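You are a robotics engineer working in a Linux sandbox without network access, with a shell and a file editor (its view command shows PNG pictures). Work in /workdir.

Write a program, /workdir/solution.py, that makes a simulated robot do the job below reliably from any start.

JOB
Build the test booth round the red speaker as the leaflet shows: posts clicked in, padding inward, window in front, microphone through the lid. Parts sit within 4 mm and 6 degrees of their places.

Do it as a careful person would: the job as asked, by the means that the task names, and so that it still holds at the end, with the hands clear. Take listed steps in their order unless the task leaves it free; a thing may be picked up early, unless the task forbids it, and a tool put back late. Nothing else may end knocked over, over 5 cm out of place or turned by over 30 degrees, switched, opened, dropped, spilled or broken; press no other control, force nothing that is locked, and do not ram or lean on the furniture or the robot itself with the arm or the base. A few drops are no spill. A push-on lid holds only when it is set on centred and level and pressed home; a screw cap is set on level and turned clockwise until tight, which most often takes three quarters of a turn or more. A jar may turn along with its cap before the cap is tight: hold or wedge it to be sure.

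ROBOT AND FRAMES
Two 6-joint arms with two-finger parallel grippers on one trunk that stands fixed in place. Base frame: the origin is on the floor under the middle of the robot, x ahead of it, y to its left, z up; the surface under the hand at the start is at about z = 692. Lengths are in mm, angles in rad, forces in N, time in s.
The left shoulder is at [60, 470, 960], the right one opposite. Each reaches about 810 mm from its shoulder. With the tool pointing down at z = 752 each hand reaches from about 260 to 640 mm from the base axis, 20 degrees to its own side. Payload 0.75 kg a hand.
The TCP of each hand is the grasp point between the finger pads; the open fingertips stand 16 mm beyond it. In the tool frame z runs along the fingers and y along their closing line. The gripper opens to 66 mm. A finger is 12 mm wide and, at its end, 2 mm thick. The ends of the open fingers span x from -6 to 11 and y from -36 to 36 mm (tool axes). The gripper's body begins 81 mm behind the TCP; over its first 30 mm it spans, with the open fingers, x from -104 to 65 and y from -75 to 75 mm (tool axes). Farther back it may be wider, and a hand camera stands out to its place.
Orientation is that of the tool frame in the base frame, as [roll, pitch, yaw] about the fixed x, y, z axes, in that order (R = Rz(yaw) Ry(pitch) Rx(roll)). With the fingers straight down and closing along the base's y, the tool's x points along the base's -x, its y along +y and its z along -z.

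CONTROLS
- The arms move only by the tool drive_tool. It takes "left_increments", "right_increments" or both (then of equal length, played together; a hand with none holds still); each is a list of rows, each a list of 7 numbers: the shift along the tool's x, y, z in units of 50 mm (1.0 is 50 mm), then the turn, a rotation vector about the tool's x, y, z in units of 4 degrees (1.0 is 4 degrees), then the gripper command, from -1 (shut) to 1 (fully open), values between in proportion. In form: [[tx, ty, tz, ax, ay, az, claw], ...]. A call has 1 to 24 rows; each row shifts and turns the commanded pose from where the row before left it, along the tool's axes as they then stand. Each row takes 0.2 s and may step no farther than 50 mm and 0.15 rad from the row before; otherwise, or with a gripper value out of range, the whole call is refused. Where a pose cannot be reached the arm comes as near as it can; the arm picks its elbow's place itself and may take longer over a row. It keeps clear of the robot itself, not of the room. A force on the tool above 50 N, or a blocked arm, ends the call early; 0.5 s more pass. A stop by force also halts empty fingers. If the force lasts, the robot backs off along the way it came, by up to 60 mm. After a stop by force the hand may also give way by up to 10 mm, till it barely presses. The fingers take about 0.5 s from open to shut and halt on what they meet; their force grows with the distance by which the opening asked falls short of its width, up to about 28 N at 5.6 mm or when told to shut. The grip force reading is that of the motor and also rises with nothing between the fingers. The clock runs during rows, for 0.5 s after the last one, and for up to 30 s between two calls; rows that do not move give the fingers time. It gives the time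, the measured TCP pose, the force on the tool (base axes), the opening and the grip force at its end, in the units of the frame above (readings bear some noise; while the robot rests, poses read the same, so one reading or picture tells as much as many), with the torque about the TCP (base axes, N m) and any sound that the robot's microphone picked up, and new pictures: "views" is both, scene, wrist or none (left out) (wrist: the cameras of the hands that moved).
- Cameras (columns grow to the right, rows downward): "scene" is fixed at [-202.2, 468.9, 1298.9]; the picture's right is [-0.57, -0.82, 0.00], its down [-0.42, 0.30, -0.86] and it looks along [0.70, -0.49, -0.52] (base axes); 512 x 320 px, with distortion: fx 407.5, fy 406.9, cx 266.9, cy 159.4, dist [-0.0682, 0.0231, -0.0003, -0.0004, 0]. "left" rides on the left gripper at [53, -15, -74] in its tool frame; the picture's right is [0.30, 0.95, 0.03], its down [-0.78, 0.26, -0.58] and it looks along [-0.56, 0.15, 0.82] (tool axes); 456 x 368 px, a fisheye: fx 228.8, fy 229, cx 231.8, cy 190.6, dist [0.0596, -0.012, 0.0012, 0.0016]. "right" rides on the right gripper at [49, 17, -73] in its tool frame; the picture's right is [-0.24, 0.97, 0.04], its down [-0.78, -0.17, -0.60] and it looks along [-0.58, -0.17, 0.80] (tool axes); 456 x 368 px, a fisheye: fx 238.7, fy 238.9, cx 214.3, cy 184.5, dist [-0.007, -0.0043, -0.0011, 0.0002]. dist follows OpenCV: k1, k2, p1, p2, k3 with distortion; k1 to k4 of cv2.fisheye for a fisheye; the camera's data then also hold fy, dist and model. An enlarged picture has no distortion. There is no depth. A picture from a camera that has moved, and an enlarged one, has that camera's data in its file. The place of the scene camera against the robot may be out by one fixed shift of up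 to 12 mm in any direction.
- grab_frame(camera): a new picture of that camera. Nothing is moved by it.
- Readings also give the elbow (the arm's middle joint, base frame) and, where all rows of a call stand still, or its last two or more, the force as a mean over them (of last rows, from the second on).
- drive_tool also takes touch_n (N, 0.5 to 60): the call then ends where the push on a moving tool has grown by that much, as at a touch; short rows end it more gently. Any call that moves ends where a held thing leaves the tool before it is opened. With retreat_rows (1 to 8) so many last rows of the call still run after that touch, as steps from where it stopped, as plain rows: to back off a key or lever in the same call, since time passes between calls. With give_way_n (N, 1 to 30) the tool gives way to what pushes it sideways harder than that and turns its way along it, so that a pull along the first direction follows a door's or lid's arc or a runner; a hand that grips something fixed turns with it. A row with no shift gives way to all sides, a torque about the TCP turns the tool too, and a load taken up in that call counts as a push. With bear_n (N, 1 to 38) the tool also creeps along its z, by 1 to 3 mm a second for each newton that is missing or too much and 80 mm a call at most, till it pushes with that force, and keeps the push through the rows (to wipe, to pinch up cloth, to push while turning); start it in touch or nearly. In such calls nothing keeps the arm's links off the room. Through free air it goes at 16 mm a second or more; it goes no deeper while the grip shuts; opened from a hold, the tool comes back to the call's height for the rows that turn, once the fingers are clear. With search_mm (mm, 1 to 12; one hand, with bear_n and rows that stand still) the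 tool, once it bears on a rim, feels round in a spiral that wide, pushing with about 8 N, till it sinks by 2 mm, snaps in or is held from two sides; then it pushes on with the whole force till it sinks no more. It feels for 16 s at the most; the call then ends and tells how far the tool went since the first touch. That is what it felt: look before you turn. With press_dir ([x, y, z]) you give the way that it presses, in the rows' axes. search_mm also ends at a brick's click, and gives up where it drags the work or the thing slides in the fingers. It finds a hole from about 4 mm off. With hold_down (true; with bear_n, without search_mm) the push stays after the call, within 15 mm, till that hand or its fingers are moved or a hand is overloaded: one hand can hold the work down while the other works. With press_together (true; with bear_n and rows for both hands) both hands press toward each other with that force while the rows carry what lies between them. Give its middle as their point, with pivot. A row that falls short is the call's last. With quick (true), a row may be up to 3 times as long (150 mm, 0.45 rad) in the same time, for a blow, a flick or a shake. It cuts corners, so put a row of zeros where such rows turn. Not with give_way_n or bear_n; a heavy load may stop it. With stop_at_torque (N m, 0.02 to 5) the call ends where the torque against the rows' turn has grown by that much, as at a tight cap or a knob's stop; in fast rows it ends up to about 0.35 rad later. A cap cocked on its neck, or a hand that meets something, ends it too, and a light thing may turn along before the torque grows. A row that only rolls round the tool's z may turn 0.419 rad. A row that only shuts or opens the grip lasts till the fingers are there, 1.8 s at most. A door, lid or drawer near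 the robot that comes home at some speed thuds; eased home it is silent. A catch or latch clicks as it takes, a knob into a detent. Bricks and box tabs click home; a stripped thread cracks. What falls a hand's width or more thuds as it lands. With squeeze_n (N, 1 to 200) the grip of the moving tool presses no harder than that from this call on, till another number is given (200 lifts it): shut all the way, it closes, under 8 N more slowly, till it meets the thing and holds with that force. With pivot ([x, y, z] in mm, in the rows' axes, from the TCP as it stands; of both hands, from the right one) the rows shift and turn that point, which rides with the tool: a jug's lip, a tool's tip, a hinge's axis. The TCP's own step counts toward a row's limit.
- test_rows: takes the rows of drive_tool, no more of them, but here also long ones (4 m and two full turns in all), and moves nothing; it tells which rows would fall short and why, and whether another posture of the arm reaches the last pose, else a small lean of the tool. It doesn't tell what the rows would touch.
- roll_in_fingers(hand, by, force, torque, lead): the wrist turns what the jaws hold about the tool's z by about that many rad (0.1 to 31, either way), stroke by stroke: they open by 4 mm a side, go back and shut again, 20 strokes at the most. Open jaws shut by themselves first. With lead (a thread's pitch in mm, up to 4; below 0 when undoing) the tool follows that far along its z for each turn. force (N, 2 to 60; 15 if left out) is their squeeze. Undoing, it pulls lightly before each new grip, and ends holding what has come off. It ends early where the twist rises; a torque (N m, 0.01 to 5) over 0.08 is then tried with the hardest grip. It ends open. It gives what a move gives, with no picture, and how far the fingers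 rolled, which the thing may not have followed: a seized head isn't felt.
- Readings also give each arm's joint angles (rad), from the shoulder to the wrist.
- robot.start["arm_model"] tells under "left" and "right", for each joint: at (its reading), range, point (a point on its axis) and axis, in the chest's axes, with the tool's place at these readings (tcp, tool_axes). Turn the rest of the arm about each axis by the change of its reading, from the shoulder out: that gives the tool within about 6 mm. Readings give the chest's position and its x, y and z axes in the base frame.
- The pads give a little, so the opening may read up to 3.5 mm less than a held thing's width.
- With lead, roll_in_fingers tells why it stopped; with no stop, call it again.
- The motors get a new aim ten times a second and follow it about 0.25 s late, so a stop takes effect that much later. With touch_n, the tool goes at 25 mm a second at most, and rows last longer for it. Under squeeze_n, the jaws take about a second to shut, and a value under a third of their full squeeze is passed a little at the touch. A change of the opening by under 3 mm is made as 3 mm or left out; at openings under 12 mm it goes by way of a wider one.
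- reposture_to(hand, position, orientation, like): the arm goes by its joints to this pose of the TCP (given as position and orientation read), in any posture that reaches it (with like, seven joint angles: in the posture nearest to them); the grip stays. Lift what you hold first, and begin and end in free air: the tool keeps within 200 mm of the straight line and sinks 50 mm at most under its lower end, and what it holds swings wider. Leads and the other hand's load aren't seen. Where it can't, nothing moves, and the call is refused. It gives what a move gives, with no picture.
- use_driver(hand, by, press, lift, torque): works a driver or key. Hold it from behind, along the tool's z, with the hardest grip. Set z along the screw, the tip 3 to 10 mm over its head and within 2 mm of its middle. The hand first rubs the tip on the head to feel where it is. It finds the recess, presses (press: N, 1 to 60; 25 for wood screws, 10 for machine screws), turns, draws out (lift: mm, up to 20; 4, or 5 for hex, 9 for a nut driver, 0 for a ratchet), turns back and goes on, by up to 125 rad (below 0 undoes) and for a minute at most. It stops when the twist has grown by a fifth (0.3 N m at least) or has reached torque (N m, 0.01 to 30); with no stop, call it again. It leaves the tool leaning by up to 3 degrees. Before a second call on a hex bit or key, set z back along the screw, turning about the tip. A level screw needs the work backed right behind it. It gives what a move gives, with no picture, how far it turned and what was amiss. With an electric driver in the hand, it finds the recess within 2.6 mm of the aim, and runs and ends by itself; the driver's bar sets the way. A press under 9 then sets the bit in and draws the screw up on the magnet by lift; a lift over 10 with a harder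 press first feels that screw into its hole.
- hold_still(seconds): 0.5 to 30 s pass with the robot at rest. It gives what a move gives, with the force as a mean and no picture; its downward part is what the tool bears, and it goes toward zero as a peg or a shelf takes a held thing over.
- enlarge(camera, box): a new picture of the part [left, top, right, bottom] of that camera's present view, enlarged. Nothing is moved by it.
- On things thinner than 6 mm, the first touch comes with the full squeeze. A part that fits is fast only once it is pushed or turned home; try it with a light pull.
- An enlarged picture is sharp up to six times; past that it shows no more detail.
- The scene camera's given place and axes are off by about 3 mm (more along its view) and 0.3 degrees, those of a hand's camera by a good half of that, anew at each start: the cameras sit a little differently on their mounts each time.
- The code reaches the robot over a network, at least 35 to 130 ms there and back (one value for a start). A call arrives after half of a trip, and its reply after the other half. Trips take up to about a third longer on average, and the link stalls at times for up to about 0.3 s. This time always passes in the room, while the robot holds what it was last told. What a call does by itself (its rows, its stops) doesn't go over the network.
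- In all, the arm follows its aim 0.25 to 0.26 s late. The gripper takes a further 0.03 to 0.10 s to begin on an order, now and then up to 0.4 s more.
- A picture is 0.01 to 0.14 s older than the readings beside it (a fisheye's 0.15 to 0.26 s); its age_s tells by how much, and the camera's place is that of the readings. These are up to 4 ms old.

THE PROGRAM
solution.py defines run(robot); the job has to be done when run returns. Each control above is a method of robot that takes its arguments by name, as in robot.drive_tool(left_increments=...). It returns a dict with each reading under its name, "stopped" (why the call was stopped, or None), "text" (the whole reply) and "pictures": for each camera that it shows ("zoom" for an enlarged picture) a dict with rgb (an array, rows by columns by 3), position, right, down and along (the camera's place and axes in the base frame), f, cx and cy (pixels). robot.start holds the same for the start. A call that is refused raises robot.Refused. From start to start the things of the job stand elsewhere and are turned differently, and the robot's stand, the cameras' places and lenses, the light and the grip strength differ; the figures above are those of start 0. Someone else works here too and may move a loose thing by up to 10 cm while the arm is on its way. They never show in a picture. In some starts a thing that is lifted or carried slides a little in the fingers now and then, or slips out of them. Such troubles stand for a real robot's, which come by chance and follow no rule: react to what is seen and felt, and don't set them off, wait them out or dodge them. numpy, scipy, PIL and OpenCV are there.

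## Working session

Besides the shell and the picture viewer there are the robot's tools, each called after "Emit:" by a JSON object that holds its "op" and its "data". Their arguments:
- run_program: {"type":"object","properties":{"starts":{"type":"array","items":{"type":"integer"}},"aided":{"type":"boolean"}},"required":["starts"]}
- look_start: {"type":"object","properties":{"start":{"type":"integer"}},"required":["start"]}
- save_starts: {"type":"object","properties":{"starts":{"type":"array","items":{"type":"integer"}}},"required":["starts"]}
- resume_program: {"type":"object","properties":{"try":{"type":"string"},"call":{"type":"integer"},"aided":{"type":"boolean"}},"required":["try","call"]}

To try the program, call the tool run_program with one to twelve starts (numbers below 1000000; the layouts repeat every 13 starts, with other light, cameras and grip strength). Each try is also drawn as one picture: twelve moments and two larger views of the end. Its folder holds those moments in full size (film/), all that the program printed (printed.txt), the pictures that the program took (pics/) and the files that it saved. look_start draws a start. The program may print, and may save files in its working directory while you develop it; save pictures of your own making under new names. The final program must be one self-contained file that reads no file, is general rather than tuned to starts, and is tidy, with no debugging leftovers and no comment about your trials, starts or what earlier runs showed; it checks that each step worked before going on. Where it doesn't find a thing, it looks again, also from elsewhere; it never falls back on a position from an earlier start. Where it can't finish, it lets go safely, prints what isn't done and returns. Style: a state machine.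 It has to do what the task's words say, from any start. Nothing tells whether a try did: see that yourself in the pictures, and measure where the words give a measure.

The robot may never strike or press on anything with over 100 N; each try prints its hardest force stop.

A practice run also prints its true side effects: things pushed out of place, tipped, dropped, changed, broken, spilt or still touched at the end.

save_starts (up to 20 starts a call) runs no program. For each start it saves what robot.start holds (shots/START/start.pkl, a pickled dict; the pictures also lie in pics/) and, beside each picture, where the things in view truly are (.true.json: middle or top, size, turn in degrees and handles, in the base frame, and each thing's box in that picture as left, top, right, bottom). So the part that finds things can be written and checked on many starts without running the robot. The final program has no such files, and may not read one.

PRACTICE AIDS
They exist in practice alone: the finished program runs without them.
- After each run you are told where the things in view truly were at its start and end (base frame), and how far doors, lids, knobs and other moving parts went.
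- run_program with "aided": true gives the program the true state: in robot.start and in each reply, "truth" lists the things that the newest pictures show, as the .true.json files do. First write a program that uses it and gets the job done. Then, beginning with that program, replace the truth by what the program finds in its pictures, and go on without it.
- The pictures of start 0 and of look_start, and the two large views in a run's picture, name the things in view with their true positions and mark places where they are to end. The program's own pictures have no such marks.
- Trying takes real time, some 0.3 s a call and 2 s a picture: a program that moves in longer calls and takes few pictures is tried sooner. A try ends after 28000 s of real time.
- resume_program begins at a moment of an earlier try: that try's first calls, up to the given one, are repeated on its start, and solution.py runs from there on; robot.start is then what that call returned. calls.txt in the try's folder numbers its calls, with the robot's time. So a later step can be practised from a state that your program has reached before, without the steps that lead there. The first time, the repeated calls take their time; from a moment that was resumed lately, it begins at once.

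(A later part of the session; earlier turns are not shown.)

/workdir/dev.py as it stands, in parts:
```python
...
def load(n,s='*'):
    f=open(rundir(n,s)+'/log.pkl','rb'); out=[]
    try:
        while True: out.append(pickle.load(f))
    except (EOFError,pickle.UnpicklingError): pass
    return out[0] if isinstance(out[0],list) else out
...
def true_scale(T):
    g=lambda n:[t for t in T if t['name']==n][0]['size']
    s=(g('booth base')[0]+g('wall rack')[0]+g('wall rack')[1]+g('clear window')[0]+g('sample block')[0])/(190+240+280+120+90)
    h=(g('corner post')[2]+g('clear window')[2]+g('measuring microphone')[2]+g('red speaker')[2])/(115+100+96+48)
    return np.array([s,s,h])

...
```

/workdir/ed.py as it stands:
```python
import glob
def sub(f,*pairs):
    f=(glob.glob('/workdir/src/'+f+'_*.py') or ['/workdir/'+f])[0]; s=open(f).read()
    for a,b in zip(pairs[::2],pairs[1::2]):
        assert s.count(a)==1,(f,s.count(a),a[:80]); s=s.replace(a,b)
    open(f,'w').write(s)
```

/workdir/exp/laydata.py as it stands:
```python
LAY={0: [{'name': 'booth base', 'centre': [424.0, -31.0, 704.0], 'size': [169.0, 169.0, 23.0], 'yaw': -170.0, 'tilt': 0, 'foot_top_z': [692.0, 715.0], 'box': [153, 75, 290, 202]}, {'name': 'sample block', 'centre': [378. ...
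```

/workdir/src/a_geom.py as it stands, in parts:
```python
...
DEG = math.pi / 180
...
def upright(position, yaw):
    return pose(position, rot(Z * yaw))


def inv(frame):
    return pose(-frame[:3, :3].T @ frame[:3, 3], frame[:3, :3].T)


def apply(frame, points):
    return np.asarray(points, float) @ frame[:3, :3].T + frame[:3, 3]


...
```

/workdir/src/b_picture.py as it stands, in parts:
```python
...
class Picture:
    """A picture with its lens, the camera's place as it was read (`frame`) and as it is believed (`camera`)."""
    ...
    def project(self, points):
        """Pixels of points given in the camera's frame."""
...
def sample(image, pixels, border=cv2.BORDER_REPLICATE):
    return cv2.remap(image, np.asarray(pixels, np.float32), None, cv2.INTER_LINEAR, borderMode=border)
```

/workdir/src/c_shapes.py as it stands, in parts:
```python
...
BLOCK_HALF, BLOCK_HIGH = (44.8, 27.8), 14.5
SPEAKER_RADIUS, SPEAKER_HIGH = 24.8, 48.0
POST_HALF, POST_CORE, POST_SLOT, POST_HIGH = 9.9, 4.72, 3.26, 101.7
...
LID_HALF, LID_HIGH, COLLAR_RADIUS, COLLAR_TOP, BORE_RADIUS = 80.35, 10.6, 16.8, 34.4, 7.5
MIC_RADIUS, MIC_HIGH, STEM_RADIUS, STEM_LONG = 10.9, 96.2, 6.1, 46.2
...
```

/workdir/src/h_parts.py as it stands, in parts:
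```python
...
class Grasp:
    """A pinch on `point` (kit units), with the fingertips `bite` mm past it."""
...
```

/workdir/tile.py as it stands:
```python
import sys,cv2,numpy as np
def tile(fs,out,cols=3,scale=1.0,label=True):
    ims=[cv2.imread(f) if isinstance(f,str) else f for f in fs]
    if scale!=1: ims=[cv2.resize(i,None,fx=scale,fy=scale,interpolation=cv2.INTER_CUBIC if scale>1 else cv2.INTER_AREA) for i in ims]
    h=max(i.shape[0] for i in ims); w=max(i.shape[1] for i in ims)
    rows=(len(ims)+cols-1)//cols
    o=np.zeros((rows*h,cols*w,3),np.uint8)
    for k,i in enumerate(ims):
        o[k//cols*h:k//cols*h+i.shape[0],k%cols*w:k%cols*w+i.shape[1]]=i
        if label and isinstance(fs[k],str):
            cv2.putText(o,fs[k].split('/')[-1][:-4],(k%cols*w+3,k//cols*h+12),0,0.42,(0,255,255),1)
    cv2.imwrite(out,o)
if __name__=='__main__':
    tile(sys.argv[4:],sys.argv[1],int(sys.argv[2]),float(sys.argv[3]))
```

```bash
cd /workdir && ls runs runs/017_start4 | head -80; ls shots/3 shots/3/pics; rm -f v/a.png; python3 tile.py v/a.png 4 0.9 $(for s in 0 1 2 3 4 5 6 7 8 9 10 11 12; do ls shots/$s/pics/*scene.png; done)
```

```text
runs:
002_start6
003_start0
004_start0
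005_start10
005_start12
005_start3
005_start6
006_start0
006_start13
007_start0
008_start0
009_start2
009_start3
010_start9
011_start0
011_start9
012_start0
013_start0
014_start0
014_start9
015_start1
017_start0
017_start4
017_start9

runs/017_start4:
calls.txt
dbg.txt
f001_0.jpg
f002_0.jpg
f003_0.jpg
f004_0.jpg
f005_0.jpg
f006_0.jpg
f007_0.jpg
f008_0.jpg
f009_0.jpg
f010_0.jpg
f011_0.jpg
f012_0.jpg
f013_0.jpg
f014_0.jpg
f015_0.jpg
f016_0.jpg
f017_0.jpg
f018_0.jpg
f019_0.jpg
f020_0.jpg
f020_1.jpg
f021_0.jpg
f021_1.jpg
f022_0.jpg
f022_1.jpg
f023_0.jpg
f023_1.jpg
f024_0.jpg
f024_1.jpg
f025_0.jpg
f025_1.jpg
f026_0.jpg
f026_1.jpg
f027_0.jpg
f028_0.jpg
f029_0.jpg
f030_0.jpg
f030_1.jpg
f031_0.jpg
f031_1.jpg
f032_0.jpg
f032_1.jpg
f033_0.jpg
f033_1.jpg
f034_0.jpg
f034_1.jpg
f035_0.jpg
f035_1.jpg
f036_0.jpg
f036_1.jpg
f037_0.jpg
shots/3:
pics
start.pkl

shots/3/pics:
000_left.json
000_left.png
000_left.true.json
000_right.json
000_right.png
000_right.true.json
000_scene.json
000_scene.png
000_scene.true.json
```

View /workdir/v/a.png

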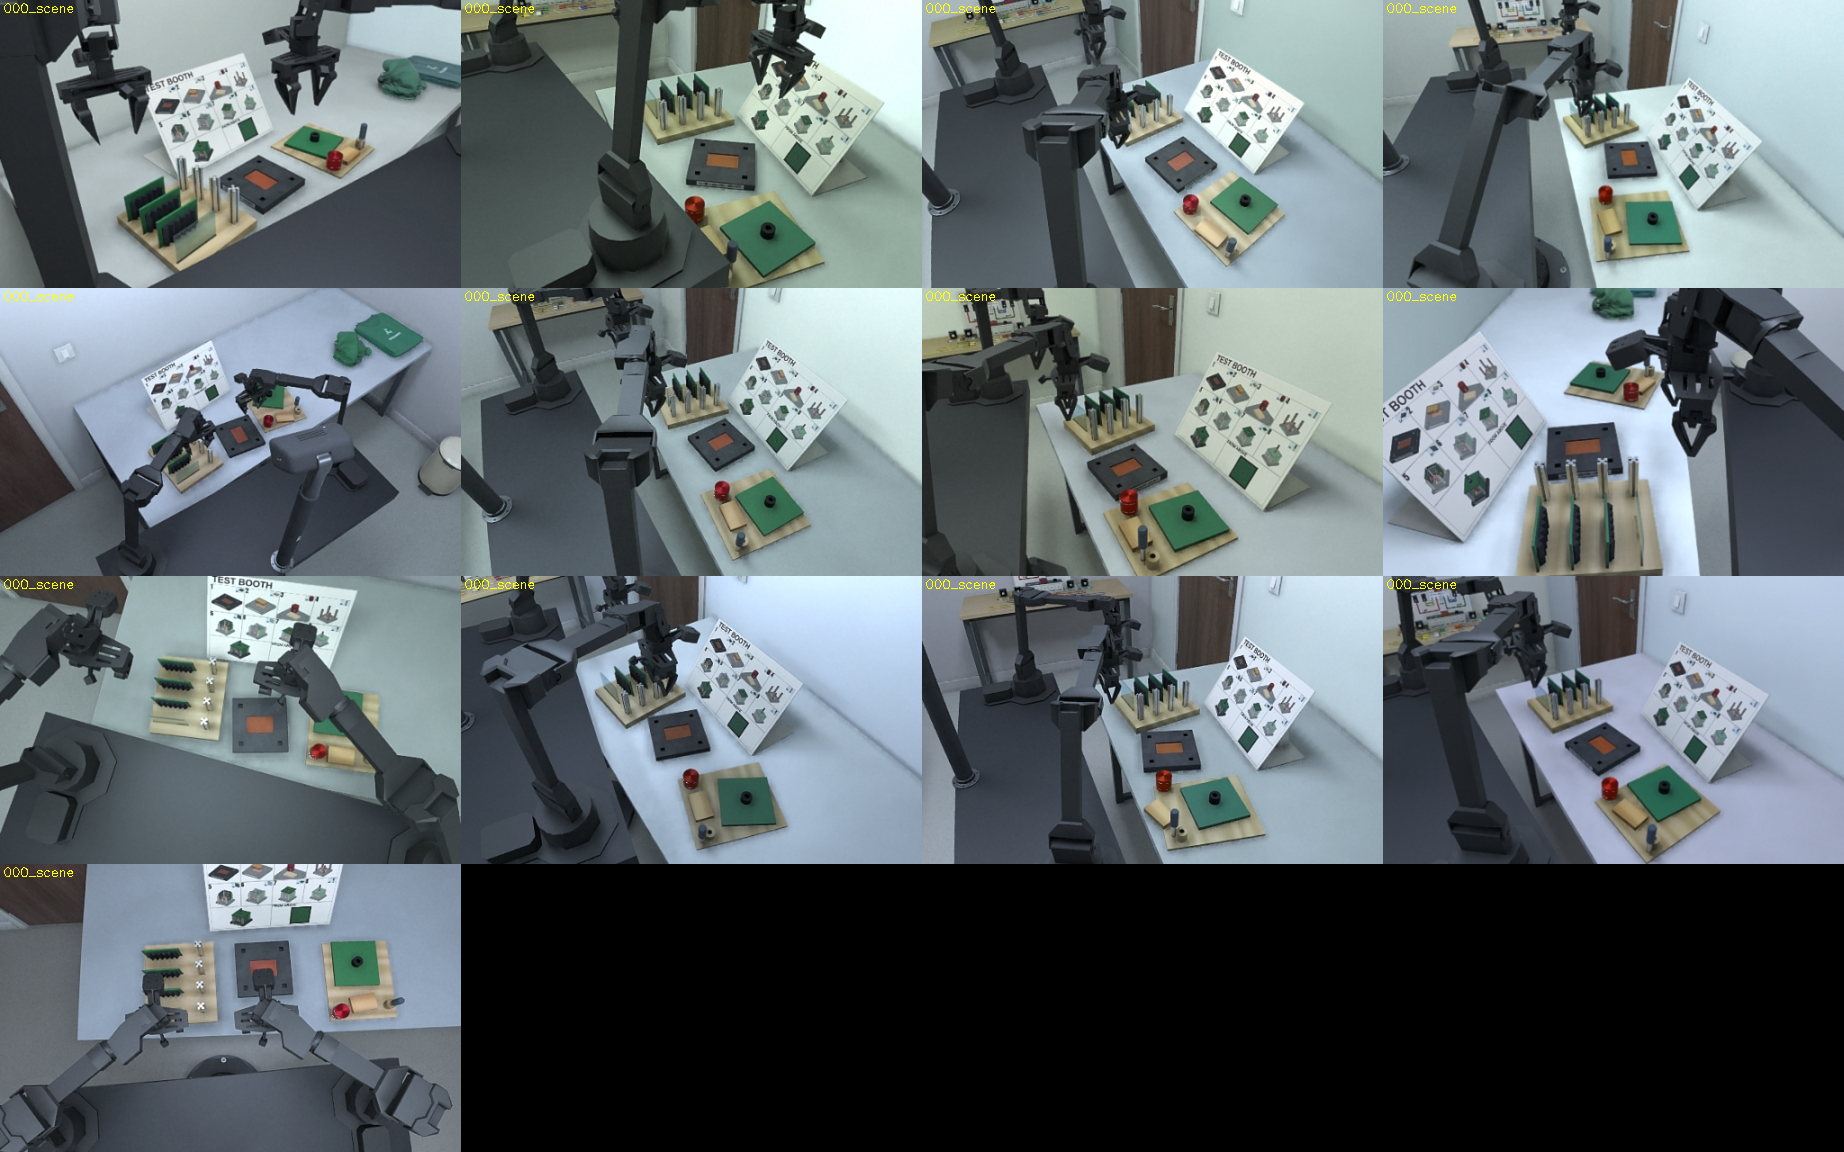

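```bash
cd /workdir && grep -v 'fit.* ok' runs/017_start4/dbg.txt | cut -c1-150 | head -190
```

```text
[2.07 2.07 1.39]
left [ 0.32 -0.05 -0.21 -1.56 -0.68  1.03] [0.28 0.19 0.14 0.05 0.06 0.22] [0.43 0.84 1.02 0.07 0.12 0.14] [2.1  5.34] [0.32 0.58]
right [-0.29 -0.31 -0.08  1.09 -1.15 -2.76] [0.24 0.11 0.1  0.04 0.07 0.21] [0.41 0.53 0.61 0.07 0.11 0.16] [2.12 5.45] [0.23 0.44]
== sample block [ 0.  0. -5.] call 51 2.0 R30@[ 0. 11.] [2.12 5.45]
 then 0.9 R30@[ 0. 11.]
   peck (0, 0) 4 [-0.  -0.1  1.6 -0.   0.1  0.2] 5.275731135056635 [0.1 0.1 3.4]
   seen [-0.1  0.1  1.1 -0.  -0.9  0.3] [0.37 0.35 1.85 1.83]
   press 6 [ 0.2  0.   1.2  0.2  0.1 -0.4] [-2.9 -3.4 14.6] 
   home [ 0.2  0.2  0.7  0.1  0.1 -0.2] [0.66 0.78 0.54 0.66]
 final [ 0.2  0.2  0.2 -0.2 -0.6 -0.2]
== speaker [0.  0.  9.5] call 92 0.0 R0@[ 0. 32.] [2.09 5.48]
 then 0.1 R0@[ 0. 32.]
   peck (0, 0) 4 [ 1.1  0.8 -1.   0.2 -0.2 -0.1] 0.0 [2.6 1.1 9. ]
   seen [ 1.5  0.2 -1.5  0.   0.1 -0. ] [-1.52 -1.46 -1.55 -1.49]
   home [ 1.4  0.4 -1.4 -0.   0.2  0. ] [-1.37 -1.35 -1.53 -1.51]
 final [ 1.2  0.2 -1.3 -0.1 -0.2 -0.5]
== post [-66.1  66.1   0. ] call 134 1.5 L40@[ 0. 88.] [2.16 5.47]
 then 0.8 L40@[ 0. 88.]
   peck (0, 0) 4 [-0.1 -2.4  9.8 -0.3  0.   0.2] 13.680716139197294 [ 6.5 -9.2  4.6]
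   seen [-0.1 -1.   9.9 -0.2 -0.1  0.2] [9.86 9.88 9.95 9.97]
   down [ 0.3 -3.3  9.5 -0.7 -0.1  0.2] [-4.5  5.7  6.8]
   down [ 0.5 -3.9  9.4 -0.8 -0.2  0.1] [-1.7  2.5  7.2]
   down [ 0.5 -4.   9.4 -0.9 -0.2  0.2] [-2.5  2.9  8. ]
   down [ 0.4 -4.1  9.4 -0.9 -0.2  0.1] [0.3 0.8 6.9]
   down [ 0.4 -4.1  9.4 -0.9 -0.2 -0. ] [-1.2  0.7  7.3]
   down [ 0.8 -4.8  9.3 -1.  -0.2  0.2] [ 2.8 -3.8  7.4]
   down [ 0.9 -4.8  9.3 -1.  -0.3  0.2] [ 2.2 -4.4  7.9]
   down [ 0.9 -4.9  9.4 -1.  -0.3  0.2] [-3.1  2.3  6.9]
   down [ 0.9 -4.9  9.4 -1.  -0.3  0.2] [-2.5  2.8  6.2]
   down [ 0.9 -4.9  9.4 -1.  -0.3  0.2] [-2.6  1.9  6.9]
   down [ 0.9 -4.9  9.4 -1.  -0.3  0.2] [-2.6  2.8  6.4]
   down [ 0.9 -4.9  9.4 -1.  -0.3  0.2] [-2.5  1.6  6.7]
   press 6 [-0.3  1.9 -3.5  1.  -1.  -0.8] [-0.2 -0.2  8.8] 
  call 175 heard snap stopped None
   press 14 [ 2.8  4.1 -4.   2.  -2.7 -1.5] [  7.3 -15.7  17.8] snap
   home [ 1.3 -3.6 -2.6 -2.6 -1.7 -1.6] [-3.31 -2.7  -2.41 -1.79]
 final [-0.1  0.   0.5  0.  -0.  -0.4]
== post [-66.1 -66.1   0. ] call 189 0.0 R0@[ 0. 72.] [2.25 4.93]
 then 0.0 R0@[ 0. 72.]
   peck (0, 0) 4 [ 0.2 -0.9  9.7 -0.2  0.1 -0.2] 13.615942325271714 [0.  0.5 2.6]
   seen [ 0.2 -0.6  9.9 -0.1 -0.1 -0.2] [9.88 9.9  9.85 9.87]
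   down [ 0.1  0.  -0.6  0.1  0.1 -0.2] [-0.3  0.4  4.3]
  call 221 heard snap stopped None
   press 6 [ 0.   0.3 -2.   0.2  0.  -0. ] [2.  2.3 8.7] snap
   home [-0.1 -0.2 -2.2 -0.2 -0.1 -0.1] [-2.18 -2.11 -2.22 -2.15]
 final [ 0.  -0.4  0.2 -0.3  0.   0. ]
== post [ 66.1 -66.1   0. ] call 234 0.1 R10@[ 0. 72.] [2.19 4.54]
 then 0.0 R10@[ 0. 72.]
   peck (0, 0) 4 [ 0.7 -0.3  9.6  0.1  0.  -0.2] 13.57764305221889 [ 0.7 -0.6  3.1]
   seen [ 0.3 -0.1  9.6  0.2  0.2 -0.1] [9.56 9.63 9.64 9.72]
   down [ 1.   0.3  1.7  0.3  0.1 -0.1] [-0.3 -0.3  6.5]
  call 261 heard snap stopped None
   press 6 [ 0.9  0.2  0.6  0.2 -0.1 -0.2] [ 1.1 -0.4 11.8] snap
   home [-0.1  0.2  0.6  0.2  0.1 -0.2] [0.53 0.57 0.6  0.65]
 final [ 0.  -0.  -0.6 -0.2 -0.6  0.5]
== post [66.1 66.1  0. ] call 274 0.4 R30@[ 0. 72.] [2.16 4.42]
 then 0.2 R30@[ 0. 72.]
   peck (0, 0) 4 [ 1.2  2.3 13.7  0.4 -0.3  0.2] 13.564249335019984 [-0.1  0.9  6.6]
   peck (0, 0) 7 [ 2.   2.5 13.5  0.5 -0.5  0.4] 13.564249335019984 [0.3 0.6 9.6]
   seen [ 1.   2.5 13.5  0.5  0.2  0.4] [13.39 13.44 13.57 13.63]
   peck (0, 0) 4 [-0.   0.7 10.1  0.1  0.1  0.1] 13.564249335019984 [ 0.9 -0.7  2.3]
   seen [-0.4  0.3 10.1  0.1  0.2  0.2] [10.07 10.14 10.11 10.18]
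   down [ 0.1  0.2  2.6  0.1 -0.  -0. ] [-1.3 -0.4  6.4]
  call 310 heard snap stopped None
   press 6 [ 0.3  0.5  1.4  0.7  0.4 -0.5] [-0.7 -2.2 14.1] snap
   home [-0.3  0.7  1.2  0.7  0.7 -0.5] [0.94 1.19 1.17 1.42]
 final [-0.1 -0.1  0.6  0.2 -0.  -0.4]
== padded wall [66.1 -0.  -0. ] call 322 0.9 R40@[ 0. 88.] [2.1  4.33]
 then 0.5 R40@[ 0. 88.]
   peck (0, 0) 4 [ -0.9  -0.8 102.4  -0.2   0.1   0.1] 106.08535939559914 [1.2 0.7 2.1]
   seen [ -1.   -0.5 102.4  -0.2  -0.1   0.2] [102.35 102.28 102.54 102.48]
   down [-0.1 -0.1 86.2  0.1  0.   0.3] [ 1.7 -0.5  2.8]
   down [-0.3 -0.1 70.6  0.1  0.1  0.3] [1.  0.3 2.9]
   down [-0.4  0.2 55.2  0.2  0.1  0.3] [0.7 0.1 3. ]
   down [-0.9  0.1 39.5  0.1  0.2  0.1] [ 1.1 -0.5  1.8]
   down [-0.1 -0.2 23.3  0.   0.1  0.1] [ 0.2 -0.2  3.2]
   down [-0.5  0.   7.1 -0.1  0.1  0.2] [1.2 0.4 2.9]
   down [-0.2  0.1 -1.1  0.   0.   0.3] [-0.5 -0.1  2.3]
   press 6 [-2.3  0.  -2.  -0.6  0.8  1.2] [ 0.5  1.9 11.8] 
   press 14 [-5.2 -2.4 -2.2 -2.1  2.4  2.6] [ 2.1  5.  24.3] 
   home [ 6.8 -2.  -1.5 -2.  -2.5  2.3] [-4.   -4.65  1.12  0.47]
 final [ 0.4  0.3 -1.9 -0.3  0.5  0.5]
== padded wall [ 0.  66.1 -0. ] call 369 4.4 L60@[42. 90.] R0@[-14.  84.] [2.12 4.28]
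 then 3.6 L60@[42. 90.] R0@[-14.  84.]
 then 0.1 R0@[-14.  84.]
   peck (0, 0) 4 [  0.4  -0.7 101.1  -0.1  -0.   -0. ] 106.05089968951465 [1.6 1.3 1.9]
   seen [  0.7  -0.7 101.4  -0.3  -0.2  -0.1] [101.24 101.15 101.63 101.55]
   down [ 0.1  0.3 85.4  0.  -0.1 -0. ] [0.8 0.5 2.4]
   down [ 0.1  0.5 68.8  0.  -0.1  0. ] [1.6 0.3 2.9]
   down [ 0.3  0.8 52.4  0.1 -0.2 -0. ] [ 0.4 -0.1  2.6]
   down [-0.1  0.5 36.   0.  -0.1  0. ] [1.  0.3 1.8]
   down [ 0.   0.4 19.7  0.  -0.1  0. ] [ 2.  -0.7  2.9]
   down [-0.   0.4  2.8  0.  -0.1  0. ] [ 1.3 -0.1  3.4]
   press 6 [ 0.8  0.8 -1.6  0.  -0.1 -0. ] [-4.7 -3.4  8.7] 
   press 14 [ 0.4  0.5 -1.6 -0.1 -0.1 -0.1] [-3.1 -3.7 17.6] 
   home [ 0.3 -0.1 -2.7 -0.4  0.6  0.3] [-2.05 -2.16 -3.27 -3.39]
 final [ 0.3  0.1 -0.3 -0.2  0.4  0.5]
== padded wall [-66.1   0.   -0. ] call 434 5.0 L60@[42. 90.] R0@[-14.  84.] [2.1 4.2]
 then 3.6 L60@[42. 90.] R0@[-14.  84.]
 then 0.1 R0@[-14.  84.]
   peck (0, 0) 4 [  0.    0.3 102.5   0.1   0.   -0. ] 105.96203951155705 [0.3 0.6 2.8]
   seen [  0.5   0.2 101.    0.    0.    0.1] [101.05 101.06 101.   101.01]
   down [ 0.2  0.  85.1 -0.   0.   0. ] [1.3 0.2 3.2]
   down [ 0.   0.1 69.8  0.   0.  -0. ] [1.  0.2 2.2]
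   down [ 0.4  0.2 54.  -0.  -0.   0. ] [1.4 1.7 2.7]
   down [ 0.3 -0.1 38.1 -0.  -0.   0.1] [ 1.4 -0.2  2.1]
   down [-0.1 -0.  22.8 -0.1 -0.1  0.1] [0.  0.7 3.4]
   down [-0.1 -0.2  6.8 -0.1 -0.1  0. ] [0.6 0.3 2. ]
   down [-0.1  0.  -0.4  0.   0.1 -0. ] [1.2 0.2 3.6]
   press 6 [ 0.2  0.4 -0.7  0.1  0.1 -0. ] [ 0.3  0.6 13.7] 
   press 14 [ 0.2  0.5 -0.7  0.1  0.1 -0. ] [ 3.5  2.6 21.4] 
   home [ 0.9 -0.6 -0.3 -0.2  0.1 -0. ] [-0.15 -0.21 -0.37 -0.44]
 final [ 0.   0.1 -0.3 -0.1  0.2  0.1]
== window [ -0.  -66.1  -0. ] call 504 0.5 R30@[ 0. 76.] [2.14 4.2 ]
 then 0.3 R30@[ 0. 76.]
   peck (0, 0) 4 [ -0.    0.3 102.   -0.    0.1   0. ] 105.95875744963531 [0.7 0.3 2. ]
   seen [  0.2  -0.3 102.6  -0.    0.2   0.1] [102.43 102.43 102.86 102.86]
   down [ 0.5  0.2 86.8  0.   0.  -0.2] [0.7 0.2 2. ]
   down [ 0.4 -0.  70.7 -0.1 -0.  -0.1] [ 1.1 -0.8  2.2]
   down [ 0.1 -0.6 55.2 -0.  -0.   0.2] [1.2 0.5 2.2]
   down [-0.2 -0.4 38.9 -0.1  0.1 -0.2] [0.9 0.  3. ]
   down [-0.9 -0.1 22.7 -0.1  0.2 -0.1] [2.3 0.7 2.1]
   down [-0.5 -0.3  6.9 -0.1  0.2 -0.1] [1.4 0.4 2.5]
   down [-0.1 -0.2  0.7 -0.2  0.2 -0. ] [0.8 0.  4.6]
   press 6 [ 0.5 -0.3  0.5 -0.   0.   0. ] [ 5.7  3.  16.3] 
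   press 14 [ 2.2 -1.4  0.2 -0.6 -1.   0.9] [ 0.7  2.5 28. ] 
   home [ 1.7 -0.8  0.6 -0.5 -0.1  0.9] [0.71 0.75 0.49 0.53]
 final [ 0.1 -0.7  0.9  0.4 -0.1  0.2]
== lid [ 0.   0.  96.7] call 551 0.0 R0@[ 0. 25.] [2.11 4.07]
 then 0.0 R0@[ 0. 25.]
   peck (0, 0) 4 [-0.4  0.1  1.5 -0.   0.1  0.1] 5.203801955313191 [0.7 0.5 1.2]
   seen [-0.4  0.   1.4 -0.1 -0.1  0.1] [1.55 1.7  1.19 1.34]
   press 6 [-0.6 -0.5 -3.5 -0.2  0.2 -0.1] [1.6 1.7 6.6] 
   press 14 [-0.5 -0.5 -3.4 -0.1  0.2 -0.2] [ 0.5  0.3 14.1] 
   press 22 [-0.5 -0.7 -3.4 -0.1  0.2 -0.2] [ 1.5 -0.6 22.4] 
   press 30 [-0.7 -0.3 -6.   0.2  0.4 -0.4] [-2.8 -2.8 29.6] 
   home [-0.6 -0.2 -4.1  0.   0.1 -0.3] [-4.14 -4.27 -3.93 -4.06]
 final [-0.6  0.2 -3.4  0.  -0.1 -0.1]
== microphone [ 0.   0.  84.9] call 598 0.0 R0@[ 0. 70.] [2.15 4.04]
 then 0.1 R0@[ 0. 70.]
   peck (0, 0) 4 [-0.7  1.  44.3  0.1  0.   0.1] 48.05736536103691 [0.4 0.7 1.9]
   seen [-0.1  0.7 44.5 -0.1 -0.1  0.1] [44.49 44.52 44.55 44.58]
   down [-1.2  1.2 29.   0.2  0.1  0.1] [-0.9  0.8  1.9]
   down [-0.7  0.7 13.2  0.  -0.1  0.3] [1.  0.4 2.2]
   down [-0.3  0.3 -0.8 -0.1 -0.   0.2] [0.3 0.5 1.8]
   press 6 [-1.4  0.2 -3.7  0.2  0.4  0. ] [-0.7  0.1  7.4] 
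   press 14 [-1.5 -0.  -4.   0.2  0.5 -0.1] [ 1.2  0.9 16.1] 
   home [-1.9  0.3 -4.2 -0.   0.3 -0.1] [-4.16 -4.29 -4.19 -4.32]
 final [-0.8 -0.2 -3.2 -0.5 -0.7  0.1]
```

```bash
cd /workdir && cp -r src old/src_017 && cat > /tmp/ed1.py <<'EOF'
import sys; sys.path.insert(0,'/workdir')
from ed import sub
sub('g','[43.0, 230.0, 200.0, 10.0, 35.0, 10.0]','[80.0, 255.0, 230.0, 54.0, 95.0, 35.0]')
sub('c','95.0, 24.0, 22.7','95.0, 24.1, 23.3','(44.8, 27.8), 14.5','(44.8, 27.8), 14.8',
 '((3, 2, 13, 3), (5.5, 3, 5, 4.5)','((4.5, 2, 15, 3), (6, 3, 6, 4.5)',
 '80.35, 10.6, 16.8, 34.4, 7.5','80.35, 10.9, 16.8, 35.0, 7.5')
sub('h','(self.bite - 16)','(self.bite - FINGERTIP)','class Grasp:','FINGERTIP = 18.0     # how far the fingers reach past the TCP\n\n\nclass Grasp:',
 'deep = strip - 6 *','deep = strip - 7 *',
 'Grasp((x, 0, 7 + 7.5 * abs(math.sin(lean * DEG))), 0, lean, 2 * BLOCK_HALF[1], 2, (x / 30) ** 2)',
 'Grasp((x, 0, 6.3 + 7 * abs(math.sin(lean * DEG))), 0, lean, 2 * BLOCK_HALF[1], 0, (x / 30) ** 2 + abs(lean) / 60)',
 '2 * SPEAKER_RADIUS, 12,','2 * SPEAKER_RADIUS, 14,','2 * POST_HALF, 13,','2 * POST_HALF, 15,',
 '(0, 180), 15.5)','(0, 180), 16.5)','(0,), 27)','(0,), 28)','2 * COLLAR_RADIUS, 9)','2 * COLLAR_RADIUS, 9)','25, 5, 30)','25, 6, 16)','2 * MIC_RADIUS, 13,','2 * MIC_RADIUS, 15,')
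EOF
python3 /tmp/ed1.py; rm -f v/a.png; grep -n 'fit.*wall' runs/017_start4/dbg.txt | head -5; python3 - <<'EOF'
import sys; sys.path.insert(0,'/workdir')
from dev import *
exec(open('/workdir/exp/laydata.py').read())
for d in sorted(map(int,os.listdir('shots'))):
    s=pickle.load(open(f'shots/{d}/start.pkl','rb')); z=[t for t in LAY[d%13] if t['name']=='booth base'][0]['foot_top_z'][0]
    if d<13 or d>50: print(d,np.round(s['left_position']),np.round(s['right_position']),z)
EOF
```

```text
147:  fit 79 ok padded wall 0.98/91 all 0.88 chi 9 [ 0.   1.1 -0.3] [-0.4 -0.   0. ] call 325
148:  fit 80 ok padded wall 0.86/81 all 0.88 chi 5 [ 0.4 -0.  -0.2] [-0. -0.  0.] call 329
149:  fit 81 ok padded wall 0.87/47 all 0.87 chi 1 [-0.7  0.2 -1.1] [-0.   0.4  0.1] call 337
152:  fit 83 ok padded wall 0.78/114 all 0.78 chi 2 [ 0.2 -0.5 -0.2] [-0.2  0.   0. ] call 341
155:  fit 85 ok padded wall 0.78/108 all 0.78 chi 2 [ 0.2 -0.   0.4] [-0.  -0.3 -0. ] call 347
0 [398. 321. 986.] [286. -27. 992.] 692.0
1 [347.  62. 976.] [ 462. -381.  986.] 710.0
2 [ 345.  292. 1005.] [282. -54. 921.] 705.0
3 [ 367.  333. 1030.] [351.   4. 949.] 696.0
4 [ 278.   79. 1056.] [ 371. -240.  998.] 743.0
5 [ 304.  181. 1094.] [ 283.  -51. 1054.] 777.0
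6 [ 266.  115. 1077.] [ 331. -121. 1024.] 807.0
7 [ 299.  190. 1134.] [ 332. -119. 1005.] 788.0
8 [ 294.  382. 1025.] [351.  -6. 982.] 690.0
9 [349.  53. 996.] [ 364. -269. 1010.] 719.0
10 [ 364.  207. 1051.] [ 284.  -43. 1059.] 783.0
11 [ 334.  116. 1039.] [ 320. -150. 1048.] 771.0
12 [334. 115. 989.] [ 316. -159. 1022.] 773.0
53 [ 347.   64. 1005.] [ 390. -376. 1047.] 710.0
57 [ 315.  161. 1063.] [ 280.  -68. 1052.] 777.0
66 [348.  57. 976.] [ 412. -360.  983.] 710.0
70 [ 309.  172. 1089.] [ 347.  -56. 1029.] 777.0
```

```bash
cd /workdir && rm -f v/a.png; ls runs/002_start6/pics runs/003_start0/pics | head -40; python3 tile.py v/a.png 3 1.0 runs/017_start4/f079_0.jpg runs/017_start4/f083_0.jpg runs/017_start4/f083_1.jpg runs/017_start4/f003_0.jpg runs/017_start4/f012_0.jpg runs/017_start4/lid.png
```

```text
runs/002_start6/pics:
000_left.json
000_left.png
000_right.json
000_right.png
000_scene.json
000_scene.png
001_zoom.json
001_zoom.png
002_zoom.json
002_zoom.png
003_zoom.json
003_zoom.png
004_zoom.json
004_zoom.png
005_zoom.json
005_zoom.png
006_zoom.json
006_zoom.png
007_zoom.json
007_zoom.png
008_zoom.json
008_zoom.png

runs/003_start0/pics:
000_left.json
000_left.png
000_right.json
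000_right.png
000_scene.json
000_scene.png
091_right.json
091_right.png
092_zoom.json
092_zoom.png
093_zoom.json
093_zoom.png
094_zoom.json
094_zoom.png
```

View /workdir/v/a.png

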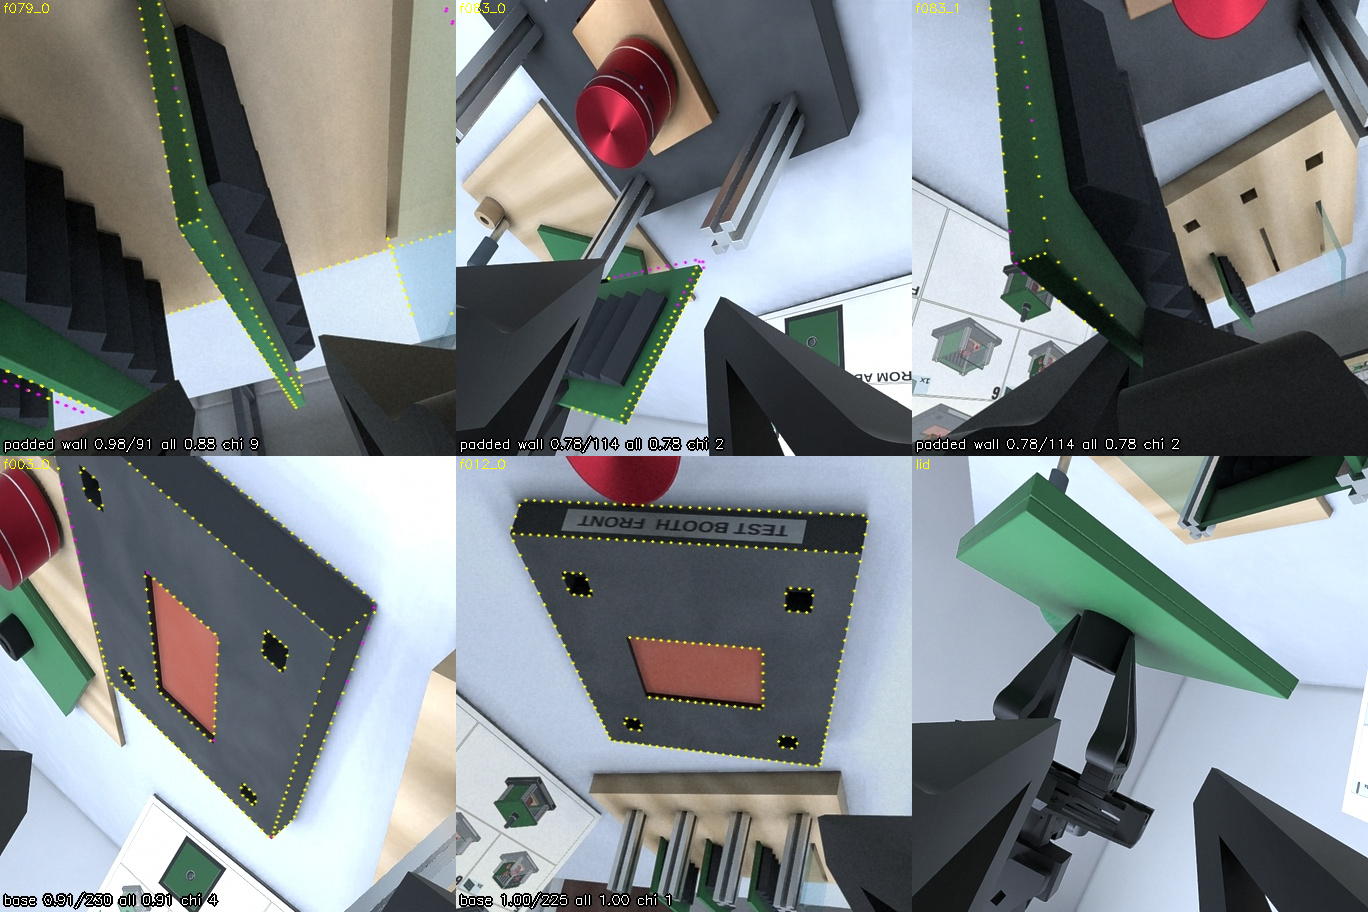

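```bash
cd /workdir && rm -f v/a.png; cat > exp/leaf.py <<'EOF'
import sys; sys.path.insert(0,'/workdir')
from dev import *
exec(open('/workdir/exp/laydata.py').read())
ims=[]
for d in (0,1,3,6,7,9,11,4):
    s=pickle.load(open(f'shots/{d}/start.pkl','rb')); T=LAY[d]; sc=true_scale(T)
    t=[t for t in T if t['name']=='test booth leaflet'][0]; p=Picture(s['pictures']['scene'])
    F=upright([*t['centre'][:2],t['foot_top_z'][0]],(t['yaw']+90)*DEG)
    L=float(sys.argv[1])*DEG
    u,v=np.meshgrid(np.arange(240,-240,-1.),np.arange(330,-20,-1.))
    P=np.stack([-100+v*np.sin(L),u,2+v*np.cos(L)],-1)*sc
    im=sample(p.rgb,p.project(apply(inv(p.frame)@F,P)))[:,:,::-1].astype(np.uint8).copy()
    for k in range(-200,201,100): cv2.line(im,(240-k,0),(240-k,350),(0,0,255),1)
    for k in range(0,301,100): cv2.line(im,(0,330-k),(480,330-k),(0,0,255),1)
    ims.append(im); print(d,np.array(t['size'])/sc,t['yaw'],t['tilt'])
tile(ims,'v/a.png',4)
EOF
python3 exp/leaf.py 30
```

```text
0 [449.9  206.44 257.04] -79.0 0
1 [437.16 201.18 263.05] -102.0 0
3 [438.63 201.32 264.53] -87.0 0
6 [454.99 208.03 258.97] -78.0 0Traceback (most recent call last):
  File "/workdir/exp/leaf.py", line 7, in <module>
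    t=[t for t in T if t['name']=='test booth leaflet'][0]; p=Picture(s['pictures']['scene'])
      ~~~~~~~~~~~~~~~~~~~~~~~~~~~~~~~~~~~~~~~~~~~~~~~~~^^^
IndexError: list index out of range
```

View /workdir/v/a.png

```text
The path /workdir/v/a.png does not exist. Please provide a valid path.
```

```bash
cd /workdir && sed -i 's/(0,1,3,6,7,9,11,4)/(0,1,3,6,5,9,11,4)/' exp/leaf.py && python3 exp/leaf.py 30
```

```text
0 [449.9  206.44 257.04] -79.0 0
1 [437.16 201.18 263.05] -102.0 0
3 [438.63 201.32 264.53] -87.0 0
6 [454.99 208.03 258.97] -78.0 0Traceback (most recent call last):
  File "/workdir/exp/leaf.py", line 7, in <module>
    t=[t for t in T if t['name']=='test booth leaflet'][0]; p=Picture(s['pictures']['scene'])
      ~~~~~~~~~~~~~~~~~~~~~~~~~~~~~~~~~~~~~~~~~~~~~~~~~^^^
IndexError: list index out of range
```

View /workdir/v/a.png

```text
The path /workdir/v/a.png does not exist. Please provide a valid path.
```

```bash
cd /workdir && sed -i 's/for d in (0,1,3,6,5,9,11,4):/for d in [k for k in LAY if any(t["name"]=="test booth leaflet" for t in LAY[k])][:8]:/' exp/leaf.py && python3 exp/leaf.py 30
```

```text
0 [449.9  206.44 257.04] -79.0 0
1 [437.16 201.18 263.05] -102.0 0
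3 [438.63 201.32 264.53] -87.0 0
4 [421.3  193.01 255.44] -81.0 0
6 [454.99 208.03 258.97] -78.0 0
8 [443.13 203.57 252.67] -82.0 0
9 [441.69 202.53 260.89] -82.0 0
10 [430.12 196.93 258.73] -94.0 0
```

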